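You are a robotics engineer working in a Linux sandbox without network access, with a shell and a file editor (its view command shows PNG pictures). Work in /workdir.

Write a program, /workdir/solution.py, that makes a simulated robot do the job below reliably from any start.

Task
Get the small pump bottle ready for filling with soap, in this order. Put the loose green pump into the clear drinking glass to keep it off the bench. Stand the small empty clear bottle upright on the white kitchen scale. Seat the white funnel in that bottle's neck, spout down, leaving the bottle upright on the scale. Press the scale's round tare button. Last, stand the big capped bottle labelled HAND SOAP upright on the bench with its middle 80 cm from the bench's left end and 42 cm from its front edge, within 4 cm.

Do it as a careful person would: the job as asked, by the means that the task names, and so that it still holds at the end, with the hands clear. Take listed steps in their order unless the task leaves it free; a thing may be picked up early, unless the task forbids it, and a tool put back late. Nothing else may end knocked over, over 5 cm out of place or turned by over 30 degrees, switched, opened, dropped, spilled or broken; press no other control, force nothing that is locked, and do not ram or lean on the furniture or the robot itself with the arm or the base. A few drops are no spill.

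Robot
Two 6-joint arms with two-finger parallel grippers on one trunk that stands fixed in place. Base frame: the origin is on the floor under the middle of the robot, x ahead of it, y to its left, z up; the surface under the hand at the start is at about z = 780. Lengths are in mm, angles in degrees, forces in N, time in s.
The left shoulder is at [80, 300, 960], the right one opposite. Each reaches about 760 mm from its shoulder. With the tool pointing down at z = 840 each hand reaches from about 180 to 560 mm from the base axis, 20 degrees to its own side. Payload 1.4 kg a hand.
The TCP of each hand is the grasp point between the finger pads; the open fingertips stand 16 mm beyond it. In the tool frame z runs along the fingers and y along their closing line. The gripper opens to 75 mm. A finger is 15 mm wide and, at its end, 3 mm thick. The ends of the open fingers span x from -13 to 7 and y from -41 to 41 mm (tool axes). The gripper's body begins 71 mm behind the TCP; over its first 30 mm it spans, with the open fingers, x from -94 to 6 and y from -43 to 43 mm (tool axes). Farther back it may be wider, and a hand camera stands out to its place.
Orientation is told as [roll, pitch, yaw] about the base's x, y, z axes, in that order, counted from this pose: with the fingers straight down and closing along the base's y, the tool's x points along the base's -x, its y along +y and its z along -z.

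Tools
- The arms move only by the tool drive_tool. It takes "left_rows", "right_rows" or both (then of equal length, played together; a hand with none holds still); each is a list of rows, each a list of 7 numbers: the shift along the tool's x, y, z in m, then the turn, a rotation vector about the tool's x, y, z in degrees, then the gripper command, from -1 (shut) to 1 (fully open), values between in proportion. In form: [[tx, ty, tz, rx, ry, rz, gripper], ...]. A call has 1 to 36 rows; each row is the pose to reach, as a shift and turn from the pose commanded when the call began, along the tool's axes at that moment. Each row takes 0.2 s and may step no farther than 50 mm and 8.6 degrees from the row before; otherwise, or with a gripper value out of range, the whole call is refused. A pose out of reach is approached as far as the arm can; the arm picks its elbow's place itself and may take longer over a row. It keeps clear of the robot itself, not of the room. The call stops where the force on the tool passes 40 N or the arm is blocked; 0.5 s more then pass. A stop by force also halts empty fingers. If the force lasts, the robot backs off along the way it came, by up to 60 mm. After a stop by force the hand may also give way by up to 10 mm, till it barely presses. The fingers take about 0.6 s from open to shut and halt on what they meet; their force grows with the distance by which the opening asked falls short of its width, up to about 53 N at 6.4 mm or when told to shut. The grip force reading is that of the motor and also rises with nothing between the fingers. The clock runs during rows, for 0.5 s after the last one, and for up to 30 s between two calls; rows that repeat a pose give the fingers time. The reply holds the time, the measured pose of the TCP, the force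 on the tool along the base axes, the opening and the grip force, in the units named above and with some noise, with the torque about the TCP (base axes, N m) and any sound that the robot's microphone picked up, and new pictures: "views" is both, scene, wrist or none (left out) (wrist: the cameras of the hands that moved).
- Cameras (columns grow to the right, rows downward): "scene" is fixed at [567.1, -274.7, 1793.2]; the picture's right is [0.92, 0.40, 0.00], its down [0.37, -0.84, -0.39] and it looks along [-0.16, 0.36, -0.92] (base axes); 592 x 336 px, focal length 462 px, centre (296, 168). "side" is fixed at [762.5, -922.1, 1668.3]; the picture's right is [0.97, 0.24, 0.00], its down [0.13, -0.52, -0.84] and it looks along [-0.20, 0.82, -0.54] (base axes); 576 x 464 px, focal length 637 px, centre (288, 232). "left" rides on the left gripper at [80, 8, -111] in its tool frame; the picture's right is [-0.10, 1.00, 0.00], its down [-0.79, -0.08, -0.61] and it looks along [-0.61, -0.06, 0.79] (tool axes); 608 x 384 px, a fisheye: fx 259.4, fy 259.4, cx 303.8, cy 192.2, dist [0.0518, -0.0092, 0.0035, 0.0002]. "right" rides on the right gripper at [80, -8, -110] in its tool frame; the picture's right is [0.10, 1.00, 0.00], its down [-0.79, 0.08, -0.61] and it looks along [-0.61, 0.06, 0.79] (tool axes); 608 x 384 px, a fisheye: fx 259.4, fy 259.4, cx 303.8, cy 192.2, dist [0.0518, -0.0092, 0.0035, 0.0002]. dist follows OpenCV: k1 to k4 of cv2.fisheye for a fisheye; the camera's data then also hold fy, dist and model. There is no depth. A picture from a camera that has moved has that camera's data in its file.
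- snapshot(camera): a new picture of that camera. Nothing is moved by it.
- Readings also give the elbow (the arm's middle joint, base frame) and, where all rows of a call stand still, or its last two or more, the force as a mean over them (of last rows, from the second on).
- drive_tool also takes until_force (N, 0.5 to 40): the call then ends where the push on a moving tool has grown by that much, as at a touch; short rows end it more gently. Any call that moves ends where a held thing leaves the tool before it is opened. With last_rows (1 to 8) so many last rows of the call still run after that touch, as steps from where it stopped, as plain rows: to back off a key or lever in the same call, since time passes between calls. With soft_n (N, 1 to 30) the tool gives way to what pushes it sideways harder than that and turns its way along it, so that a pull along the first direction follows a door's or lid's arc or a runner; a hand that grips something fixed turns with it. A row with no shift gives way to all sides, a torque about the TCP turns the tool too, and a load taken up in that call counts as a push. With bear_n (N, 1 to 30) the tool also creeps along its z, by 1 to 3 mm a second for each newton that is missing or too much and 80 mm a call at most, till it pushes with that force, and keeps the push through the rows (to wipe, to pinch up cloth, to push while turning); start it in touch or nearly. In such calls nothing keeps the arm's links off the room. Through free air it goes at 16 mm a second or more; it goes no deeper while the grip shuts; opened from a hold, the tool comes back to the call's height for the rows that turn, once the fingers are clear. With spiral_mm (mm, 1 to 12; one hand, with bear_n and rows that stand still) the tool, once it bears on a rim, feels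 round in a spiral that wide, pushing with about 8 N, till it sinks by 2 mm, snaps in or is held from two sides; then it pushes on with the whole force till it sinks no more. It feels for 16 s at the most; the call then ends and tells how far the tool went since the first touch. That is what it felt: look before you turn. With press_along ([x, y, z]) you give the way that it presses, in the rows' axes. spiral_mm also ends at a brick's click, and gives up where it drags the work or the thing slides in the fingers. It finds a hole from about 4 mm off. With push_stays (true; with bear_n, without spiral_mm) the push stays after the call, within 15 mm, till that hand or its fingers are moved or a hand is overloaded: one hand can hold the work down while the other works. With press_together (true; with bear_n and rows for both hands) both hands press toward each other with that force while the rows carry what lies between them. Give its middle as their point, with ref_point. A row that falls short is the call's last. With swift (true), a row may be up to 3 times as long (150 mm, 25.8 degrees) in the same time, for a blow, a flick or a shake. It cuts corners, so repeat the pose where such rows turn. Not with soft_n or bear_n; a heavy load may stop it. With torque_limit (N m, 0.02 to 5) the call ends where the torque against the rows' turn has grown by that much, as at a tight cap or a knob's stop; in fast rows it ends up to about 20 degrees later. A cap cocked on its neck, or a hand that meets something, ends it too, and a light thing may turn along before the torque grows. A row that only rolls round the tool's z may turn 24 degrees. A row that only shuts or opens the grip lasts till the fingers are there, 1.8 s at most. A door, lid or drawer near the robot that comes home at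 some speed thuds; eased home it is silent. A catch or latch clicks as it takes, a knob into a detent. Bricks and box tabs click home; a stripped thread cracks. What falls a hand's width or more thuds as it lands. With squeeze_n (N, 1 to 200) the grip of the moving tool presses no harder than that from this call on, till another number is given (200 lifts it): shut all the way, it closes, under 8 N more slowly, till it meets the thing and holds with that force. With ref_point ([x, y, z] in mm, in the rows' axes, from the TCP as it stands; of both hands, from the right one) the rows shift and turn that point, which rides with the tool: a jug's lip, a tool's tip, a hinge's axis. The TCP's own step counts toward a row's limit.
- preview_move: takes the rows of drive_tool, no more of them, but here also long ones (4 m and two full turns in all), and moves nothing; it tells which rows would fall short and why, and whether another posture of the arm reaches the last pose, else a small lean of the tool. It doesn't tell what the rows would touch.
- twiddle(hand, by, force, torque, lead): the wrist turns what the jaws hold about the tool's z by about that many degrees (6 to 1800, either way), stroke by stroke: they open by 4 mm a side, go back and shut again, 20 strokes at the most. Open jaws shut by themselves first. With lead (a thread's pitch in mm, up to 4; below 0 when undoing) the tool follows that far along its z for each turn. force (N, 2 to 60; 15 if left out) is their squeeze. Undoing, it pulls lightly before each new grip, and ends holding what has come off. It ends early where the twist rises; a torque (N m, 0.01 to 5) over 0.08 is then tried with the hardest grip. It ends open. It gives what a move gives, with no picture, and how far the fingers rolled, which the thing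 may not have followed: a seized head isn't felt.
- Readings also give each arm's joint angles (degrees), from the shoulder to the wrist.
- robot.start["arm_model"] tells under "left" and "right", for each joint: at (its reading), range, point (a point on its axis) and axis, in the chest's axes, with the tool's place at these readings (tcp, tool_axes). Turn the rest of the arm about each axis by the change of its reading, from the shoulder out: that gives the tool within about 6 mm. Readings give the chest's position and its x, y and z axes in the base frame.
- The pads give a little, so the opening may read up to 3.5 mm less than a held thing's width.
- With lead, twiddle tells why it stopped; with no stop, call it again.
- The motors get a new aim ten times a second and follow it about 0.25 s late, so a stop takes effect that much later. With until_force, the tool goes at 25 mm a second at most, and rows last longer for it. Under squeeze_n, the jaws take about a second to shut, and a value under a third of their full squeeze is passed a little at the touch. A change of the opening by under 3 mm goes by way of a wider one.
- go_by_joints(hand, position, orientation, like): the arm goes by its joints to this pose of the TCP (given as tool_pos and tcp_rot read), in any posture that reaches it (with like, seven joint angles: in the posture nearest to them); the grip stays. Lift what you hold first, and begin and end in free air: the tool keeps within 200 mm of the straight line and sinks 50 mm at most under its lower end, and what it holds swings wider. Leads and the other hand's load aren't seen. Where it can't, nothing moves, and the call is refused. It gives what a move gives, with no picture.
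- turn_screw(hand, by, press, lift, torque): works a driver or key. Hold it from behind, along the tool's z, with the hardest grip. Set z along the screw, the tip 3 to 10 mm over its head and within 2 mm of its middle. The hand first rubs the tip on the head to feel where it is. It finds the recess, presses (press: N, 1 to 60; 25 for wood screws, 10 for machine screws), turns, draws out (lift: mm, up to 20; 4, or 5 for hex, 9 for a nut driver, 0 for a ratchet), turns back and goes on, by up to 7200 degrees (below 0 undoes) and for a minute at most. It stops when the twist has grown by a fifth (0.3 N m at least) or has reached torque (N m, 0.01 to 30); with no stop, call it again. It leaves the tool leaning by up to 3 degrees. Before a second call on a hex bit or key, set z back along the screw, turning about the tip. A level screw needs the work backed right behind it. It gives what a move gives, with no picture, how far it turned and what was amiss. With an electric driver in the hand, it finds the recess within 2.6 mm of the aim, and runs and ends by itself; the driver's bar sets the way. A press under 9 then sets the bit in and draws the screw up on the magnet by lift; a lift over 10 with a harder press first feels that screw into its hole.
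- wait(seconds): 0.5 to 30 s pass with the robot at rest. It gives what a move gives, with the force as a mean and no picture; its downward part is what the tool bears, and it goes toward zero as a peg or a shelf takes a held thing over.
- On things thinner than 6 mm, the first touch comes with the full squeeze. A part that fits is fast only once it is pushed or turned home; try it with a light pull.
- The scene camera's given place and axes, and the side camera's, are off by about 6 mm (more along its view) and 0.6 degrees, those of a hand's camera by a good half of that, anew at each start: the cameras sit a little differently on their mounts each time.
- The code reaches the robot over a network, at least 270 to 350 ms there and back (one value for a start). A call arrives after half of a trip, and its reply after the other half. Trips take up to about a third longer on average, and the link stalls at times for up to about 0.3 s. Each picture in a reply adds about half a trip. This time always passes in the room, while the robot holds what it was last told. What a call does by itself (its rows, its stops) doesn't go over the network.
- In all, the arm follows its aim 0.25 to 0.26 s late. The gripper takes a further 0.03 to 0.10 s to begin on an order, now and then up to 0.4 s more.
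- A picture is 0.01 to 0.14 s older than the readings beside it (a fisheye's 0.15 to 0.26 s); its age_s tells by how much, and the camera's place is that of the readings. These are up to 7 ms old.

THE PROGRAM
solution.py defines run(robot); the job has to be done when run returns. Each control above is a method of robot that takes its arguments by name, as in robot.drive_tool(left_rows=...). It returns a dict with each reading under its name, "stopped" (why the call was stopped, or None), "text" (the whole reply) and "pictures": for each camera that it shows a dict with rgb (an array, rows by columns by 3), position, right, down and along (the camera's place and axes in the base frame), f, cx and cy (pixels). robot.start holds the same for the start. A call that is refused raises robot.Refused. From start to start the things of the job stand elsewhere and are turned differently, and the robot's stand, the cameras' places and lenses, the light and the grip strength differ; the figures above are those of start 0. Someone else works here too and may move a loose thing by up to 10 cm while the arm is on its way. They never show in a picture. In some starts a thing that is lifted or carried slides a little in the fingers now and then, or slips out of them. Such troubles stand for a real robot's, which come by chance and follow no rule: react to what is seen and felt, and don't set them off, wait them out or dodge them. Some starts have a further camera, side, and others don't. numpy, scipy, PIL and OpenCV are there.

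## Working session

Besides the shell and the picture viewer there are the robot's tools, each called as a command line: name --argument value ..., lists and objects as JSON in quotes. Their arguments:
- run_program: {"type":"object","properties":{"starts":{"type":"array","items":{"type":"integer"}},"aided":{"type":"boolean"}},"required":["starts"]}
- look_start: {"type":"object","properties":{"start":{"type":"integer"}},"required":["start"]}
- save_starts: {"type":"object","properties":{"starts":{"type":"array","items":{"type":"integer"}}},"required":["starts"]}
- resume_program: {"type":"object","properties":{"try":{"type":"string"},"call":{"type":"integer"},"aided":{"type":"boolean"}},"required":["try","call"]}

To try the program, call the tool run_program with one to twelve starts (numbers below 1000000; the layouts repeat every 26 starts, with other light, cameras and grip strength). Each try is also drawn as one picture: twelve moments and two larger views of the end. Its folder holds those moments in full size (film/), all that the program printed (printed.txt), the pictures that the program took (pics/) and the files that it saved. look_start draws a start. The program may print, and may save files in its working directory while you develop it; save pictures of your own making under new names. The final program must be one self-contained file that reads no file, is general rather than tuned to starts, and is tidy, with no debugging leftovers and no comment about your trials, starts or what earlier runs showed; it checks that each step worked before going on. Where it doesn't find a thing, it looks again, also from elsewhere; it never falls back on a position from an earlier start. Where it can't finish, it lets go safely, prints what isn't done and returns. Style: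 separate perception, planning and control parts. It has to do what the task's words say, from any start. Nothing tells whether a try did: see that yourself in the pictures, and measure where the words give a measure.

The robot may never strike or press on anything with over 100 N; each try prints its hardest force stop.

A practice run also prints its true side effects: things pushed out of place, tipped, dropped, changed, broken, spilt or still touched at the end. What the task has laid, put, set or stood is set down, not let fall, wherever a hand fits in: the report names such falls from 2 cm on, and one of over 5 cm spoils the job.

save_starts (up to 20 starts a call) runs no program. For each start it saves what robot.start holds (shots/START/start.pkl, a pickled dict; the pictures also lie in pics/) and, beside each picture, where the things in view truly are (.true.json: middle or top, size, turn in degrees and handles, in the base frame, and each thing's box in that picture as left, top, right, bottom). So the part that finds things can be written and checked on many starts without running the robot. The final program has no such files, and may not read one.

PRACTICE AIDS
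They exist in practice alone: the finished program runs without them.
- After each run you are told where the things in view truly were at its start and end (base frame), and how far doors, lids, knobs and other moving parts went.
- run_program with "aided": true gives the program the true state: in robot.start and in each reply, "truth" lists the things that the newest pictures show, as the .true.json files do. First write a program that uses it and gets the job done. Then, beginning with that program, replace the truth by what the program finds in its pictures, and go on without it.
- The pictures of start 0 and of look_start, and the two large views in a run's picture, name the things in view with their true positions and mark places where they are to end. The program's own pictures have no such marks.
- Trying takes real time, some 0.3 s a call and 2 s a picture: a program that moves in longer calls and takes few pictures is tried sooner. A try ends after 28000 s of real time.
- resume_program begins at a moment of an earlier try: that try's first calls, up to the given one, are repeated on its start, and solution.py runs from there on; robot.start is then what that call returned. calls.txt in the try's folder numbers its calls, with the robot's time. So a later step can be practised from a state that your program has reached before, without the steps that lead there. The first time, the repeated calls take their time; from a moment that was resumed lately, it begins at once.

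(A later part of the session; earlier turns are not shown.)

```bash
            guesses = self.guesses(name, finder, LOOKS[name], near, within)
            guesses.insert(1, (0.1, last))
            for _, pose in guesses[:4]:
                point = place(pose, middle)
                repeats = sum(length(point - other) < 40 for other in viewed)
                viewed.append(point)
                picture = repeats < 3 and self.view(point, 280, (0, 45, -45)[repeats])
                if picture and self.choose(name, picture, guesses + [(0.1, seat) for seat in self.planner.seats(name)], point):
                    return
        raise Trouble(f"the {name} was not found")

    def choose(self, name, picture, guesses, point):
        """Takes the guess around a point that a hand's picture bears out best, if that is convincing."""
        self.tracker.observe(picture)
        trials = [(*self.tracker.try_out(picture, name, pose, 6), score) for score, pose in guesses
                  if length(place(pose, SHAPES[name].middle()) - point) < 120]
        support, pose, _ = max(trials, key=lambda trial: trial[0] + 0.3 * trial[2])
        if support > self.convincing(name):
            self.world.rest(name, pose, 6)
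            self.tracker.observe(picture, [name], near=True)
        return name in self.world.things

    def expect(self, hand, *names):
        """Takes in a hand's picture, in which these things should be where they are thought to be."""
        if held := self.world.held(hand):
            self.world.doubt(held, [2.5, 0.3, 2.5, 0.7, 2.5, 0.7])
        picture = self.picture(hand)
        support = self.tracker.observe(picture)
        for name in names:
            if support.get(name, 1) < self.SURE and self.tracker.shown[name] > 0.3:
                seek = self.seek_in_hand if name == held else self.seek_nearby
                if seek(name, picture, support[name]) < self.LOST and name != held:
                    self.lose(name)
                    raise Trouble(f"the {name} is not where it was")

    def seek_in_hand(self, name, picture, support):
        """Follows a held thing if it has clearly slid in the fingers; tells how well it is seen."""
        world = self.world
        for slide, swing in ((6, 6), (10, 14)):
            before = copy.deepcopy(world.belief)
            world.doubt(name, [slide, 0.5, slide, swing / 3, swing, swing / 3])
            better = self.tracker.observe(picture, [name]).get(name, 0)
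            if better > support + 0.1:
                support = better
            else:
                world.belief = before
        return support

    def seek_nearby(self, name, picture, support):
        """Follows a resting thing if it clearly shows somewhere close by; tells how well it is seen."""
        world, pose = self.world, self.world.pose(name)
        looks = [look for look in LOOKS[name] if abs(lean(look.rest) - lean(pose)) < 15]
        with world.trial():
            del world.things[name]
            guesses = self.guesses(name, Finder(world, picture), looks, place(pose, SHAPES[name].middle()), 100)
        for _, guess in guesses[:3]:
            better, pose = self.tracker.try_out(picture, name, guess, 6)
            if better > max(support + 0.2, self.SURE):
                world.rest(name, pose, 10)
                support = self.tracker.observe(picture, [name], near=True).get(name, 0)
        return support


class Handler:
    """Picks things up, sets them down and presses the button, checking each by sight and by feel."""

    SQUEEZE = {"pump": 30, "bottle": 15, "funnel": 12, "soap": 200}
    WIDTHS = {"pump": (22, 33), "bottle": (32, 53), "funnel": (56, 68), "soap": (26, 70)}
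    WEIGHTS = {"soap": 4.5}
    AIM = {"pump": 8, "bottle": 8, "funnel": 1.5, "soap": 12}

    def __init__(self, world, planner, pilot, scout):
        self.world, self.planner, self.pilot, self.scout = world, planner, pilot, scout

    def bring(self, name):
        """Takes a thing to where it belongs or, if it lies awkwardly, to a better place to take it from."""
        grasp, aside = self.planner.grasp(name), None
        if not grasp:
            grasp, aside = self.planner.relay(name) or (None, None)
        if not grasp:
            raise Trouble(f"no hand can take the {name} where it is")
        self.pick(name, grasp)
        self.put_down(name, grasp.hand, aside)

    def pick(self, name, grasp):
        world, hand, arm = self.world, grasp.hand, self.pilot.arms[grasp.hand]
        arm.opening = OPENINGS[name]
        distances = [120, HOVER, 35, 0]
        if self.planner.strain(hand, [backed(grasp.tool, distances[0])], arm.opening, name) > 4:
            del distances[0]
        self.pilot.go(hand, backed(grasp.tool, distances[0]))
        for distance in distances[1:] + [0]:
            world.doubt(name, [1, 1, 0, 0, 0, 1])
            self.scout.expect(hand, name)
            tool = backed(self.planner.adjusted(name, grasp), distance)
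            if length(place(tool, distance * Z) - grasp.tool[:3, 3]) > 20:
                raise Trouble(f"the {name} has moved")
            if length((tool - world.tool(hand))[:3, 3] * (1, 1, 0.5)) > 2:
                self.pilot.move(hand, tool, within=np.inf if distance > 50 else 2.5 if distance else 1.5)
        arm.grip(0, self.SQUEEZE[name])
        tool = world.tool(hand)
        off_centre = place(inverse(tool), self.planner.adjusted(name, grasp)[:3, 3])[1]
        world.put(name, shift(-off_centre * tool[:3, 1]) @ world.pose(name), [1, 1, 1, 1.5, 1, 1.5], hand)
        self.scout.usual_support.pop(name, None)
        self.check_hold(hand)
        self.pilot.move(hand, raised(tool, 22), load=self.WEIGHTS.get(name, 0))
        self.check_hold(hand)

    def has_slipped(self, hand):
        low, high = self.WIDTHS[self.world.held(hand)]
        return not low < self.world.opening[hand] < high or "left the tool" in self.pilot.arms[hand].reply["text"]

    def check_hold(self, hand, *others):
        name = self.world.held(hand)
        if self.has_slipped(hand):
            raise Trouble(f"the {name} is not in the fingers")
        self.scout.expect(hand, name, *others)

    def put_down(self, name, hand, aside=None):
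        """Lowers the held thing in stages to where it belongs, or to a rest aside, and lets it go there."""
        world, planner = self.world, self.planner
        heights = planner.descent(None if aside else name)
        bases = [BASES[name]] if name in BASES and not aside else []
        aim, foot = 12 if aside else self.AIM[name], PUMP_TIP * Z * (name == "pump")
        plan, goal, stage, repeats = None, None, 0, 0
        for _ in range(20):
            drift = planner.goal(name) - goal if plan and not aside else 0 * Z
            if not plan or length(drift) > 20:
                plan = aside or planner.release(name, hand, world.grip(name))
                if not plan:
                    raise Trouble(f"the {name} cannot be set down as it is held")
                goal, stage = None if aside else planner.goal(name), 0
                self.pilot.go(hand, raised(holding(plan.thing, world.grip(name)), heights[0]))
            else:
                tool = shift(drift) @ holding(plan.thing, world.grip(name))
                miss = world.position(name, foot) - place(tool @ world.grip(name), foot)
                if stage == len(heights) - 1 and miss[2] < 7 and length(miss[:2]) < aim + 6:
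                    self.let_go(hand)
                    return
                if length(miss[:2]) > aim + 5 or stage == len(heights) - 1 and repeats > 1:
                    stage, repeats = 0, 0
                    if miss[2] < heights[0] - 8:
                        self.pilot.move(hand, raised(world.tool(hand), heights[0] - miss[2]), 6, load=self.WEIGHTS.get(name))
                elif stage < len(heights) - 1 and length(miss[:2]) < aim + 0.5 * repeats + 2 * (stage != 1):
                    stage, repeats = stage + 1, 0
                else:
                    repeats += 1
                if stage == len(heights) - 1:
                    self.pilot.move(hand, raised(tool, heights[stage]), 4, load=0)
                else:
                    self.pilot.move(hand, raised(tool, heights[stage]), 6, within=aim)
            self.check_hold(hand, *bases)
        raise Trouble(f"the {name} could not be brought to its place")

    def let_go(self, hand):
        """Opens the fingers and draws them back."""
        world, name = self.world, self.world.held(hand)
        pose = world.pose(name)
        self.pilot.arms[hand].grip(OPENINGS[name])
        if lean(pose) < 20 and pose[2, 3] < BENCH_HEIGHT + 50:
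            pose[:3, 3] = world.grounded(pose[:3, 3])
        world.rest(name, pose, 4)
        self.scout.expect(hand)
        self.pilot.move(hand, backed(world.tool(hand), HOVER))
        world.doubt(name, [2, 2, 0, 0, 0, 2])
        self.scout.expect(hand)

    def tare(self):
        """Presses the tare button, a little further at a time, till it clicks."""
        plan = self.planner.press()
        if not plan:
            raise Trouble("no hand can get at the tare button")
        world, hand, arm = self.world, plan.hand, self.pilot.arms[plan.hand]
        button = world.position("scale", BUTTON)
        arm.opening = 0
        self.pilot.go(hand, raised(plan.tool, 50))
        for height in (20, 7):
            self.scout.expect(hand, "scale")
            drift = world.position("scale", BUTTON) - button
            if length(drift) > 20:
                raise Trouble("the scale has moved")
            tool = shift(drift) @ plan.tool
            self.pilot.move(hand, raised(tool, height), within=1.5)
        clicked = False
        for depth in range(2, 27, 4):
            self.pilot.move(hand, raised(tool, -depth), 3)
            if clicked:
                break
            clicked = "click" in arm.reply["text"]
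        clicked = clicked or "click" in arm.reply["text"]
        self.pilot.move(hand, raised(tool, 50))
        if not clicked:
            raise Trouble("the tare button did not click")

    def recover(self, hand):
        """Frees a hand after trouble: what it still holds is set down, and it rises clear."""
        world, arm = self.world, self.pilot.arms[hand]
        if (name := world.held(hand)) and not self.has_slipped(hand):
            with contextlib.suppress(Trouble):
                if aside := self.planner.aside(name, hand, world.grip(name)):
                    self.put_down(name, hand, aside)
        if name := world.held(hand):
            points = place(world.pose(name), SHAPES[name].surface())
            self.scout.lose(name)
            if world.opening[hand] > 3 and "left the tool" not in arm.reply["text"]:
                with contextlib.suppress(Trouble):
                    height = (points - world.grounded(points))[:, 2].min()
                    self.pilot.move(hand, raised(world.tool(hand), -max(0, height)), 5, load=0)
                arm.grip(OPENINGS[name])
            arm.grip(float(np.clip(world.opening[hand], 0, FULL_OPENING)))
        if not self.pilot.is_parked(hand):
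            arm.load = 0.0
            self.pilot.rise(hand)


class Job:
    """Takes the steps in their order, each till it is seen to hold."""

    STEPS = {"pump": "put the pump into the glass", "bottle": "stand the clear bottle on the scale",
             "funnel": "seat the funnel in the bottle", "tare": "press the tare button",
             "soap": "stand the soap bottle at its place"}
    ATTEMPTS = 6

    def __init__(self, robot):
        self.world = World(robot.start)
        self.planner = Planner(self.world)
        self.pilot = Pilot(robot, self.world, self.planner)
        self.scout = Scout(robot, self.world, self.planner, self.pilot)
        self.handler = Handler(self.world, self.planner, self.pilot, self.scout)
        self.taken = set()

    def holds(self, step):
        """Whether a step was taken and its result is still there."""
        if step not in self.taken or step == "tare":
            return step in self.taken
        if not {step, BASES.get(step, step)} <= set(self.world.things):
            return False
        pose = self.world.pose(step)
        off = place(pose, -60 * Z * (step == "pump")) - self.planner.goal(step)
        sideways, (low, high), slant = {"pump": (30, (25, 75), 60), "bottle": (45, (-6, 6), 10),
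                                        "funnel": (12, (-12, 12), 22), "soap": (26, (-6, 6), 10)}[step]
        return length(off[:2]) < sideways and low < off[2] < high and lean(pose) < slant

    def undone(self):
        return [step for step in self.STEPS if not self.holds(step)]

    def attempt(self, step):
        self.taken -= {"tare", "soap"} if step != "soap" else {"soap"}
        if step == "tare":
            self.handler.tare()
        else:
            self.handler.bring(step)
        self.taken.add(step)

    def guarded(self, action, *arguments):
        """Does something; after trouble it frees the hands. Tells whether all went well."""
        try:
            action(*arguments)
        except Trouble as trouble:
            print("Trouble:", trouble)
            for hand in HANDS:
                with contextlib.suppress(Trouble):
                    self.handler.recover(hand)
            return False
        return True

    def run(self):
        attempts = dict.fromkeys(self.STEPS, 0)
        informed = self.guarded(self.scout.survey)
        while informed and (steps := self.undone()) and attempts[steps[0]] < self.ATTEMPTS:
            attempts[steps[0]] += 1
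            self.guarded(self.attempt, steps[0])
            informed = self.guarded(self.scout.review) or self.guarded(self.scout.review)
        self.guarded(self.pilot.park, *HANDS)
        for step in self.undone():
            print("Not done:", self.STEPS[step])


def run(robot):
    Job(robot).run()
E
python - <<'E'
from ed import *
f='/workdir/dev/hook.py'
between(f,"    for n in ('grasp','press')","    wrap(Trouble","""    for n in ('grasp','press'): wrap(Planner,n,None,lambda self,b,r,*a,n=n,**k:rec.say('plan',n,*a[:1],r and (r.hand,float(round(r.cost,1)),'tilt',round(180-lean(r.tool)))))
    for C in (Scout,Handler):
      for n,f in list(vars(C).items()):
        if callable(f) and n not in('picture','expect','__init__','convincing','has_slipped','check_hold','guesses','take_overview','sources'):
            wrap(C,n,lambda self,*a,n=n,**k:rec.say(n.upper(),*[x for x in a if isinstance(x,str)]))
""")
between(f,'def cheat','_run=run\n','')
sub(f,"and 'joints allow' not in l","and 'joints allow' not in l and 'stop' not in l[:5]",
"    def ob(self,pic,*a,**k): return","""    rec.depth=0
    def tb(self,*a): rec.depth+=1
    def ta(self,b,r,pic,name,*a):
        rec.depth-=1
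        if r[0]>.25: rec.say('    try',name,'%.2f'%r[0],place(r[1],SHAPES[name].middle()).round(),round(lean(r[1])),round(bearing(r[1][:3,2])))
    wrap(Tracker,'try_out',tb,ta)
    def ob(self,pic,*a,**k): return""","        w=self.world;h=w.held(pic.camera) if","        if rec.depth: return\n        w=self.world;h=w.held(pic.camera) if",
"*[f'{s:.2f}{p[:2,3].round()}' for s,p in r]","*[f'{s:.2f}{p[:2,3].round()}' for s,p in r[:4]]",
",[l[:90] for l in rec.out if 'TROUBLE' in l][:6])",",[l.split()[0] for l in rec.out if 'TROUBLE' in l][:9])")
E
python build.py hook.py; cat t19.py
```

```text
from dbg import *
from multiprocessing import Pool
def d(w,o):
    if not o: return '   NONE   '
    t=o.tool;h=bearing(t[:3,1])-90;tilt=np.degrees(np.arctan2(-t[2,0],-t[2,2]))
    return '%s%4.0f/%3.0f %4.1f'%(o.hand[0],wrapped(h-bearing(t[:3,3]-w.chains[o.hand].base)),tilt,o.cost)
def one(s):
    st,T=load(s);P=true_poses(T);w=World(st);pl=Planner(w);t=time.time();out='%2d '%s
    for n,p in P.items(): w.put(n,p,[1]*6)
    for n in ('pump','bottle','funnel','tare','soap'):
        if n=='tare': out+=' | '+d(w,pl.press());continue
        if n not in P: out+=' | ?';continue
        g=pl.grasp(n);r=g and pl.release(n,g.hand,inverse(g.tool)@g.thing);out+=' | '+d(w,g)+' >'+d(w,r)[1:]
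        w.put(n,r.thing if r else pl.goal_frame(n),[1]*6)
    return out+' %.1fs'%(time.time()-t)
with Pool(2) as p: print('\n'.join(p.map(one,range(26))))
```

```bash
cd /workdir; wc -l src/*.py; cat src/a_geometry.py src/b_robot.py src/c_shapes.py
```

```text
  118 src/a_geometry.py
   94 src/b_robot.py
  232 src/c_shapes.py
  485 src/d_perception.py
  120 src/e_finder.py
  297 src/f_planning.py
  125 src/g_control.py
  435 src/h_job.py
 1906 total
"""Gets the small pump bottle ready for filling with soap.

The parts, in order: geometry, the robot's build, the things' shapes, perception, planning,
control and the job. Lengths are in mm and angles in degrees; poses are 4 x 4 matrices.
"""
import contextlib
import copy
import itertools
from dataclasses import dataclass, field

import cv2
import numpy as np
from scipy import ndimage
from scipy.spatial.transform import Rotation

# ======================================================================================
# Geometry
# ======================================================================================

X, Y, Z = np.eye(3)
BENCH_HEIGHT = 780.0


def turn(vector):
    """The pose that turns by a rotation vector."""
    pose = np.eye(4)
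    pose[:3, :3] = cv2.Rodrigues(np.radians(vector))[0]
    return pose


def shift(vector):
    pose = np.eye(4)
    pose[:3, 3] = vector
    return pose


def nudge(six):
    """The pose of a shift (first three numbers) and a rotation vector (last three)."""
    pose = turn(six[3:])
    pose[:3, 3] = six[:3]
    return pose


def as_six(pose):
    """The inverse of nudge."""
    return np.r_[pose[:3, 3], Rotation.from_matrix(pose[:3, :3]).as_rotvec(degrees=True)]


def inverse(pose):
    result = np.eye(4)
    result[:3, :3] = pose[:3, :3].T
    result[:3, 3] = -pose[:3, 3] @ pose[:3, :3]
    return result


def place(pose, points):
    return np.asarray(points) @ pose[:3, :3].T + pose[:3, 3]


def length(vectors):
    return np.linalg.norm(vectors, axis=-1)


def unit(vectors):
    return vectors / (length(vectors)[..., None] + 1e-12)


def wrapped(angle, period=360.0):
    return (angle + period / 2) % period - period / 2


def bearing(vector):
    return np.degrees(np.arctan2(vector[1], vector[0]))


def lean(pose):
    """The angle between a pose's z axis and the vertical."""
    return np.degrees(np.arccos(np.clip(pose[2, 2], -1, 1)))


def raised(pose, height):
    return shift(height * Z) @ pose


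def backed(tool, distance):
    return tool @ shift(-distance * Z)


def straight(first, last, step=12.0):
    """Poses along a straight line that turn evenly from the first to the last."""
    change = as_six(inverse(first) @ last)
    count = int(max(length(change[:3]), 3 * length(change[3:])) / step) + 1
    return [first @ nudge(change * share) for share in np.linspace(0, 1, count + 1)[1:]]


def pointing(heading, tilt):
    """The tool's turn with its fingers tilted from straight down toward a heading."""
    return turn(heading * Z) @ turn((180 - tilt) * Y)


def circle(count):
    angles = np.linspace(0, 2 * np.pi, count, endpoint=False)
    return np.c_[np.cos(angles), np.sin(angles), np.zeros(count)]


def spaced(first, last, step):
    """Evenly spaced values or points from first to last, no more than step apart."""
    span = np.linalg.norm(np.subtract(last, first))
    return np.linspace(first, last, int(np.ceil(span / step)) + 1)


def lattice(xs, ys, zs):
    return np.stack(np.meshgrid(xs, ys, zs, indexing="ij"), axis=-1).reshape(-1, 3)


def box_surface(low, high, step):
    points = lattice(*(spaced(a, b, step) for a, b in zip(low, high)))
    return points[((points == low) | (points == high)).any(axis=1)]
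# ======================================================================================
# The robot's build
# ======================================================================================

HANDS = ("left", "right")
FULL_OPENING = 75.0
FINGER_TIP = 16.0


class Chain:
    """One arm's kinematics. The angles are swing, shoulder, elbow, wrist pitch, yaw and roll."""

    AXES = np.array([Z, Y, Y, Y, X, Z])
    SHOULDER, UPPER_ARM, FOREARM, WRIST = 20.0, 264.0, 252.2, 74.0
    TOOL = np.array([44.0, 0.0, 166.5])
    LOW = np.array([-140.0, -80.0, 14.0, -74.0, -88.0, -118.0])
    HIGH = np.array([140.0, 118.0, 161.0, 101.7, 88.0, 118.0])

    def __init__(self, start, hand):
        x, y, _ = start["arm_model"][hand]["point"][0]
        self.base = np.add(start["chest position"], (x, y, 0.0))
        self.steps = [self.base, self.SHOULDER * X, self.UPPER_ARM * Z, self.FOREARM * Z,
                      self.WRIST * Z, 0 * Z]

    def links(self, angles):
        """The poses of the six links and, last, of the tool."""
        poses = [np.eye(4)]
        for step, axis, angle in zip(self.steps, self.AXES, angles):
            joint = turn(angle * axis)
            joint[:3, 3] = step
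            poses.append(poses[-1] @ joint)
        return poses[1:] + [poses[-1] @ shift(self.TOOL)]

    def tool(self, angles):
        return self.links(angles)[-1]

    def solve(self, pose):
        """The elbow-up angles for a tool pose; beyond reach the elbow comes out straight."""
        wrist = place(pose, -self.TOOL) - self.base
        swing = bearing(wrist)
        axes = turn(-swing * Z) @ pose
        pitch = np.arctan2(axes[0, 2], axes[2, 2]) % (2 * np.pi)
        yaw = -np.arcsin(np.clip(axes[1, 2], -1, 1))
        roll = np.arctan2(axes[1, 0], axes[1, 1])
        out = length(wrist[:2]) - self.SHOULDER - self.WRIST * np.sin(pitch)
        up = wrist[2] - self.WRIST * np.cos(pitch)
        upper, fore = self.UPPER_ARM, self.FOREARM
        elbow = np.arccos(np.clip((out**2 + up**2 - upper**2 - fore**2) / (2 * upper * fore), -1, 1))
        shoulder = np.arctan2(out, up) - np.arctan2(fore * np.sin(elbow), upper + fore * np.cos(elbow))
        return np.r_[swing, np.degrees([shoulder, elbow, pitch - shoulder - elbow, yaw, roll])]

    def levers(self, angles, point=(0, 0, 0)):
        """How far a point of the tool goes for each degree of each joint: one column a joint."""
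        links = self.links(angles)
        return np.radians([np.cross(link[:3, :3] @ axis, place(links[-1], point) - link[:3, 3])
                           for link, axis in zip(links, self.AXES)]).T

    def slack(self, angles):
        """How far the tightest joint is from its end."""
        return np.minimum(angles - self.LOW, self.HIGH - angles).min()


def finger_surface():
    """Points on the +y finger of a shut gripper."""
    heights, backs, widths = np.array([(-71, -94, 24), (-55, -94, 24), (-48, -76, 23), (-38, -50, 19),
                                       (-15, -33, 9.5), (4, -19, 5.5), (16, -9, 3)]).T
    return np.vstack([lattice(spaced(np.interp(z, heights, backs), 7, 12),
                              (0, np.interp(z, heights, widths)), [z])
                      for z in np.union1d(heights, np.arange(-32, 16, 7))])


FINGER = finger_surface()
TOOL_LINK = 6
LINK_PIECES = [
    (1, box_surface((-35, -40, -35), (35, 40, 299), 30)),
    (2, box_surface((-85, -45, -30), (32, 45, 80), 30)),
    (2, box_surface((-70, -34, 80), (0, 34, 190), 25)),
    (2, box_surface((-45, -36, 190), (32, 36, 284), 25)),
    (3, box_surface((-92, -36, -25), (32, 36, 106), 22)),
    (TOOL_LINK, np.vstack([31 * circle(12) + (-44, 0, z) for z in range(-160, -99, 20)])),
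    (TOOL_LINK, box_surface((-94, -45, -101), (6, 45, -72), 15)),
]
CAMERA_PLACE = np.array([80.0, 0.0, -111.0])
CAMERA_PIECES = [
    (TOOL_LINK, box_surface((-15, -12, -135), (70, 12, -115), 20)),
    (TOOL_LINK, box_surface((70, -27, -141), (108, 27, -103), 19)),
]


def hand_pieces(hand, opening):
    """The fingers and the rack that shows between them, as point sets in the tool's frame."""
    finger = FINGER + opening / 2 * Y
    rack = box_surface((-5, -45, -72), (6, 32 - opening / 2, -63), 20)
    return [finger, finger * (1, -1, 1), rack * (1, 1 if hand == "right" else -1, 1)]
# ======================================================================================
# The things' shapes, and the outlines by which they show in a picture
# ======================================================================================

DARKER, LIGHTER, DARK_LINE, LIGHT_LINE, ANY_EDGE, GREY_EDGE, GREEN_EDGE, RIM = range(8)


@dataclass
class Outline:
    """Points on a thing, the ways along and out of its outline there, and how each one looks."""
    points: np.ndarray
    along: np.ndarray
    outward: np.ndarray
    cues: np.ndarray

    @staticmethod
    def level(points, outward, cue):
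        outward = np.broadcast_to(outward, np.shape(points))
        return Outline(np.asarray(points), np.cross(Z, outward), outward, np.full(len(points), cue))

    @staticmethod
    def ring(radius, centre, cue):
        return Outline.level(radius * circle(96) + centre, circle(96), cue)

    @staticmethod
    def line(first, last, outward, cue, step=2.0):
        points = spaced(first, last, step)[1:-1]
        along, outward = (np.tile(way, (len(points), 1)) for way in (unit(points[1] - points[0]), outward))
        return Outline(points, along, outward, np.full(len(points), cue))

    @staticmethod
    def rectangle(half, corner, centre, cue, step):
        inner = np.r_[np.subtract(half, corner), 0]
        parts = [Outline.line(centre + way * (inner + corner) - np.cross(Z, way) * inner,
                              centre + way * (inner + corner) + np.cross(Z, way) * inner, way, cue, step)
                 for way in (X, Y, -X, -Y)]
        if corner:
            ways = place(turn(7.5 * Z), circle(24))
            parts.append(Outline.level(centre + np.sign(ways) * inner + corner * ways, ways, cue))
        return Outline.joined(parts)

    @staticmethod
    def joined(parts):
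        return Outline(*(np.concatenate(column) for column in zip(*(vars(part).values() for part in parts))))

    def only(self, which):
        return Outline(*(column[which] for column in vars(self).values()))


class Lathe:
    """A round solid from (height, radius) rows; a third column is the radius along y of an oval."""

    def __init__(self, profile, cue=None, opaque=False, pose=np.eye(4), outlined_below=np.inf):
        profile = np.array(profile, float)
        self.heights, self.radii = profile[:, 0], profile[:, 1:].max(axis=1)
        self.cue, self.opaque, self.pose, self.outlined_below = cue, opaque, pose, outlined_below
        corners = np.vstack([self.heights[0] * Z, profile[:, [1, -1, 0]], self.heights[-1] * Z])
        rings = np.vstack([spaced(a, b, 2.5)[:-1] for a, b in itertools.pairwise(corners)] + [corners[-1]])
        mesh = place(pose, rings[:, None] * (circle(60) + Z))
        following = np.roll(mesh, -1, axis=1)
        self.normals = unit(np.cross(following[1:] - mesh[:-1], mesh[1:] - following[:-1]))
        self.ring_edges = (mesh[1:-1] + following[1:-1]) / 2
        self.side_edges = (following[:-1] + following[1:]) / 2
        self.surface = mesh[::3, ::4].reshape(-1, 3)

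    def outline(self, eye):
        """The mesh edges between a face turned toward the eye and one turned away from it."""
        parts = []
        for points, first, second in ((self.ring_edges, self.normals[:-1], self.normals[1:]),
                                      (self.side_edges, self.normals, np.roll(self.normals, -1, axis=1))):
            sight = eye - points
            a, b = (first * sight).sum(axis=-1), (second * sight).sum(axis=-1)
            edge = (a * b < 0) & (points[..., 2] < self.outlined_below)
            outward = unit(first[edge] * abs(b[edge, None]) + second[edge] * abs(a[edge, None]))
            parts.append(Outline(points[edge], unit(np.cross(outward, sight[edge])), outward,
                                 np.full(edge.sum(), self.cue)))
        return Outline.joined(parts)

    def distance(self, points):
        """How far points are from the solid; below zero inside it."""
        points = place(inverse(self.pose), points)
        height = points[..., 2]
        out = length(points[..., :2]) - np.interp(height, self.heights, self.radii)
        over = np.maximum(self.heights[0] - height, height - self.heights[-1])
        return np.where((out > 0) & (over > 0), np.hypot(out, over), np.maximum(out, over))


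class Block:
    """A box-shaped solid."""
    cue, opaque = None, False

    def __init__(self, low, high):
        self.low, self.high = np.array(low, float), np.array(high, float)
        self.surface = lattice(*zip(low, high))

    def distance(self, points):
        out = np.maximum(self.low - points, points - self.high)
        return length(np.maximum(out, 0)) + np.minimum(out.max(axis=-1), 0)


@dataclass
class Shape:
    solids: list
    marks: list = field(default_factory=list)

    def outline(self, eye):
        return Outline.joined(self.marks + [solid.outline(eye) for solid in self.solids if solid.cue is not None])

    def distance(self, points):
        return np.min([solid.distance(points) for solid in self.solids], axis=0)

    def surface(self):
        return np.vstack([solid.surface for solid in self.solids])

    def middle(self):
        heights = self.surface()[:, 2]
        return (heights.min() + heights.max()) / 2 * Z

    def resting(self, attitude):
        """The pose, turned so, that has the middle over the origin and the lowest point level with it."""
        pose = attitude @ shift(-self.middle())
        return raised(pose, -place(pose, self.surface())[:, 2].min())

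    def hides(self, points, eye):
        """Which of the points lie behind an opaque part, seen from the eye."""
        hidden = np.zeros(len(points), bool)
        ways = unit(eye - points)
        for solid in self.solids:
            if solid.opaque:
                centre = solid.surface.mean(axis=0)
                reach = length(solid.surface - centre).max()
                steps = ((centre - points) * ways).sum(axis=1)[:, None] + np.linspace(-reach, reach, 25)
                samples = points[:, None] + ways[:, None] * np.maximum(steps, 0)[..., None]
                hidden |= (solid.distance(samples) < -1.5).any(axis=1)
        return hidden


SCALE_TOP = 18.0
PAN = np.array([18.0, 0.0, SCALE_TOP])
DISPLAY = np.array([-86.0, 0.0, SCALE_TOP])
BUTTON = np.array([-86.0, -55.0, 21.0])
GLASS_FLOOR, GLASS_TOP = 15.0, 92.0
BOTTLE_TOP, FUNNEL_TOP, SOAP_TOP = 128.0, 72.0, 177.0
PUMP_TIP = -118.5

SHAPES = {
    "front": Shape([], [Outline.line(500 * Y, -500 * Y, -X, ANY_EDGE, 15)]),
    "end": Shape([], [Outline.line(0 * X, 400 * X, Y, ANY_EDGE, 10)]),
    "scale": Shape([Block((-110, -85, 0), (110, 85, SCALE_TOP))],
                   [Outline.rectangle((110, 85), 20, SCALE_TOP * Z, DARKER, 6),
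                    Outline.rectangle((12, 30), 0, DISPLAY, LIGHTER, 4),
                    Outline.ring(9, BUTTON - Z, LIGHTER)]),
    "glass": Shape([Lathe([(0, 36), (GLASS_TOP, 39.5)])], [Outline.ring(38.5, 91 * Z, DARK_LINE)]),
    "bottle": Shape([Lathe([(0, 21, 16), (4, 24.5, 19.5), (92, 24.3, 19.2), (100, 20.5, 17), (108, 14, 13.5),
                            (114, 12, 12), (BOTTLE_TOP, 11.6, 11.6)], GREY_EDGE)]),
    "funnel": Shape([Lathe([(0, 5.3), (30, 6.4), (60, 30.5), (FUNNEL_TOP, 32.4)], ANY_EDGE, opaque=True,
                           outlined_below=70)],
                    [Outline.ring(31.6, FUNNEL_TOP * Z, RIM)]),
    "soap": Shape([Lathe([(161, 16.3), (SOAP_TOP, 16.3)], ANY_EDGE, opaque=True),
                   Lathe([(0, 29), (5, 33), (122, 33), (135, 26.5), (152, 15), (161, 15)], GREY_EDGE, opaque=True)]),
    "pump": Shape([Lathe([(-8, 13.8), (4.5, 14), (6.5, 11.5)], GREEN_EDGE, opaque=True),
                   Lathe([(24, 5.8), (31, 6.8), (34, 9), (36.5, 9), (38.5, 6)], GREEN_EDGE, opaque=True),
                   Lathe([(4, 4), (29.5, 3.2)], GREEN_EDGE, opaque=True, pose=shift(37.5 * Z) @ turn(101 * Y)),
                   Lathe([(PUMP_TIP, 2), (-36, 2), (-25, 5), (24, 5)])]),
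}


def gripper_shape(hand):
    """The open gripper's edges that a hand's own camera sees against the room."""
    marks = [Outline.line(*np.array(ends) * (1, 1 if hand == "right" else -1, 1), Z, LIGHTER)
             for ends in ([(6, -22, -63), (6, -7, -63)], [(6, 0, -73), (6, 17, -73)])]
    for side in (1, -1):
        inner = (np.array([(-9, 0.65, 16), (-19, 0.6, 4), (-45, -0.1, -42)]) + FULL_OPENING / 2 * Y) * (1, side, 1)
        outer = (np.array([(6, 3.9, 8), (6, 8.4, -13.5), (6, 22.9, -48)]) + FULL_OPENING / 2 * Y) * (1, side, 1)
        marks += [Outline.line(a, b, -side * Y, LIGHTER) for a, b in itertools.pairwise(inner)]
        marks += [Outline.line(a, b, side * Y, LIGHTER) for a, b in itertools.pairwise(outer)]
    return Shape([], marks)


def disc(radius, *heights):
    return np.vstack([circle(count) * radius * share + height * Z
                      for height in heights for count, share in ((3, 0.45), (8, 1))])


@dataclass
class Patch:
    """Points on or around a thing that should show a tint, and how much that counts."""
    tint: str
    points: np.ndarray
    weight: float = 1.0


@dataclass
class Look:
    """One way in which a thing rests: its tints, its pose, and the turns and steps to seek it in."""
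    patches: list
    rest: np.ndarray = field(default_factory=lambda: np.eye(4))
    turns: tuple = (0,)
    grid: float = 4.0


def lying(name, tilt, patches, spin=0):
    return Look(patches, SHAPES[name].resting(turn(tilt * X) @ turn(spin * Z)), range(0, 360, 10))


FRONT_LOOK = Look([Patch("wood", lattice((15, 35), spaced(-400, 400, 40), [0])),
                   Patch("not wood", lattice((-15, -35), spaced(-400, 400, 40), [0]))], turns=range(-70, 71))
END_LOOK = Look([Patch("wood", lattice(spaced(20, 200, 30), (-15, -40, -80), [0])),
                 Patch("not wood", lattice(spaced(20, 200, 30), (15, 40, 80, 160), [0]))])
PUMP_PATCHES = [Patch("green", [(0, 0, 0)]), Patch("green", lattice((-8, 8), [0], (-4, 2))),
                Patch("green", [(0, 0, 30), (10, 0, 35), (20, 0, 33)]),
                Patch("not green", [(0, 0, -17), (-22, 0, 0), (-18, 0, 25), (0, 0, 48), (22, 0, 0), (18, 0, 18)])]
BOTTLE_BODY = disc(12, 20, 60, 100)
BOTTLE_PATCHES = [Patch("busy", BOTTLE_BODY), Patch("changed", BOTTLE_BODY, 0.8),
                  Patch("grey", BOTTLE_BODY, 0.6), Patch("not white", BOTTLE_BODY, 0.6)]

# The things in the order in which they are sought, each with its usual look first.
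LOOKS = {
    "scale": [Look([Patch("white", disc(72, SCALE_TOP)), Patch("white", lattice((-92, 92), (-72, 72), [SCALE_TOP])),
                    Patch("not white", Outline.rectangle((122, 97), 0, SCALE_TOP * Z, DARKER, 40).points, 0.8)],
                   turns=range(0, 360, 4), grid=6)],
    "soap": [Look([Patch("greenish", disc(25, 105)), Patch("white", disc(9, SOAP_TOP), 0.7)]),
             lying("soap", 90, [Patch("greenish", disc(22, 15, 60, 110)), Patch("grey", disc(9, 169), 0.7)])],
    "pump": [lying("pump", 87, PUMP_PATCHES, spin) for spin in (196, -16)],
    "funnel": [Look([Patch("busy", 31 * circle(12) + FUNNEL_TOP * Z), Patch("grey", disc(22, FUNNEL_TOP), 0.75),
                     Patch("not white", 38 * circle(12) + FUNNEL_TOP * Z, 0.75)]),
               lying("funnel", 67, [Patch("changed", np.vstack([disc(18, 58), disc(2, 10, 30)]), 0.85),
                                    Patch("grey", disc(18, 58), 0.75)])],
    "glass": [Look([Patch("busy", 38 * circle(12) + GLASS_TOP * Z), Patch("not grey", disc(24, GLASS_TOP), 0.5)])],
    "bottle": [Look(BOTTLE_PATCHES + [Patch("not busy", 48 * circle(16) + 55 * Z, 0.7)], turns=range(0, 180, 45)),
               lying("bottle", 90, BOTTLE_PATCHES)],
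}
```

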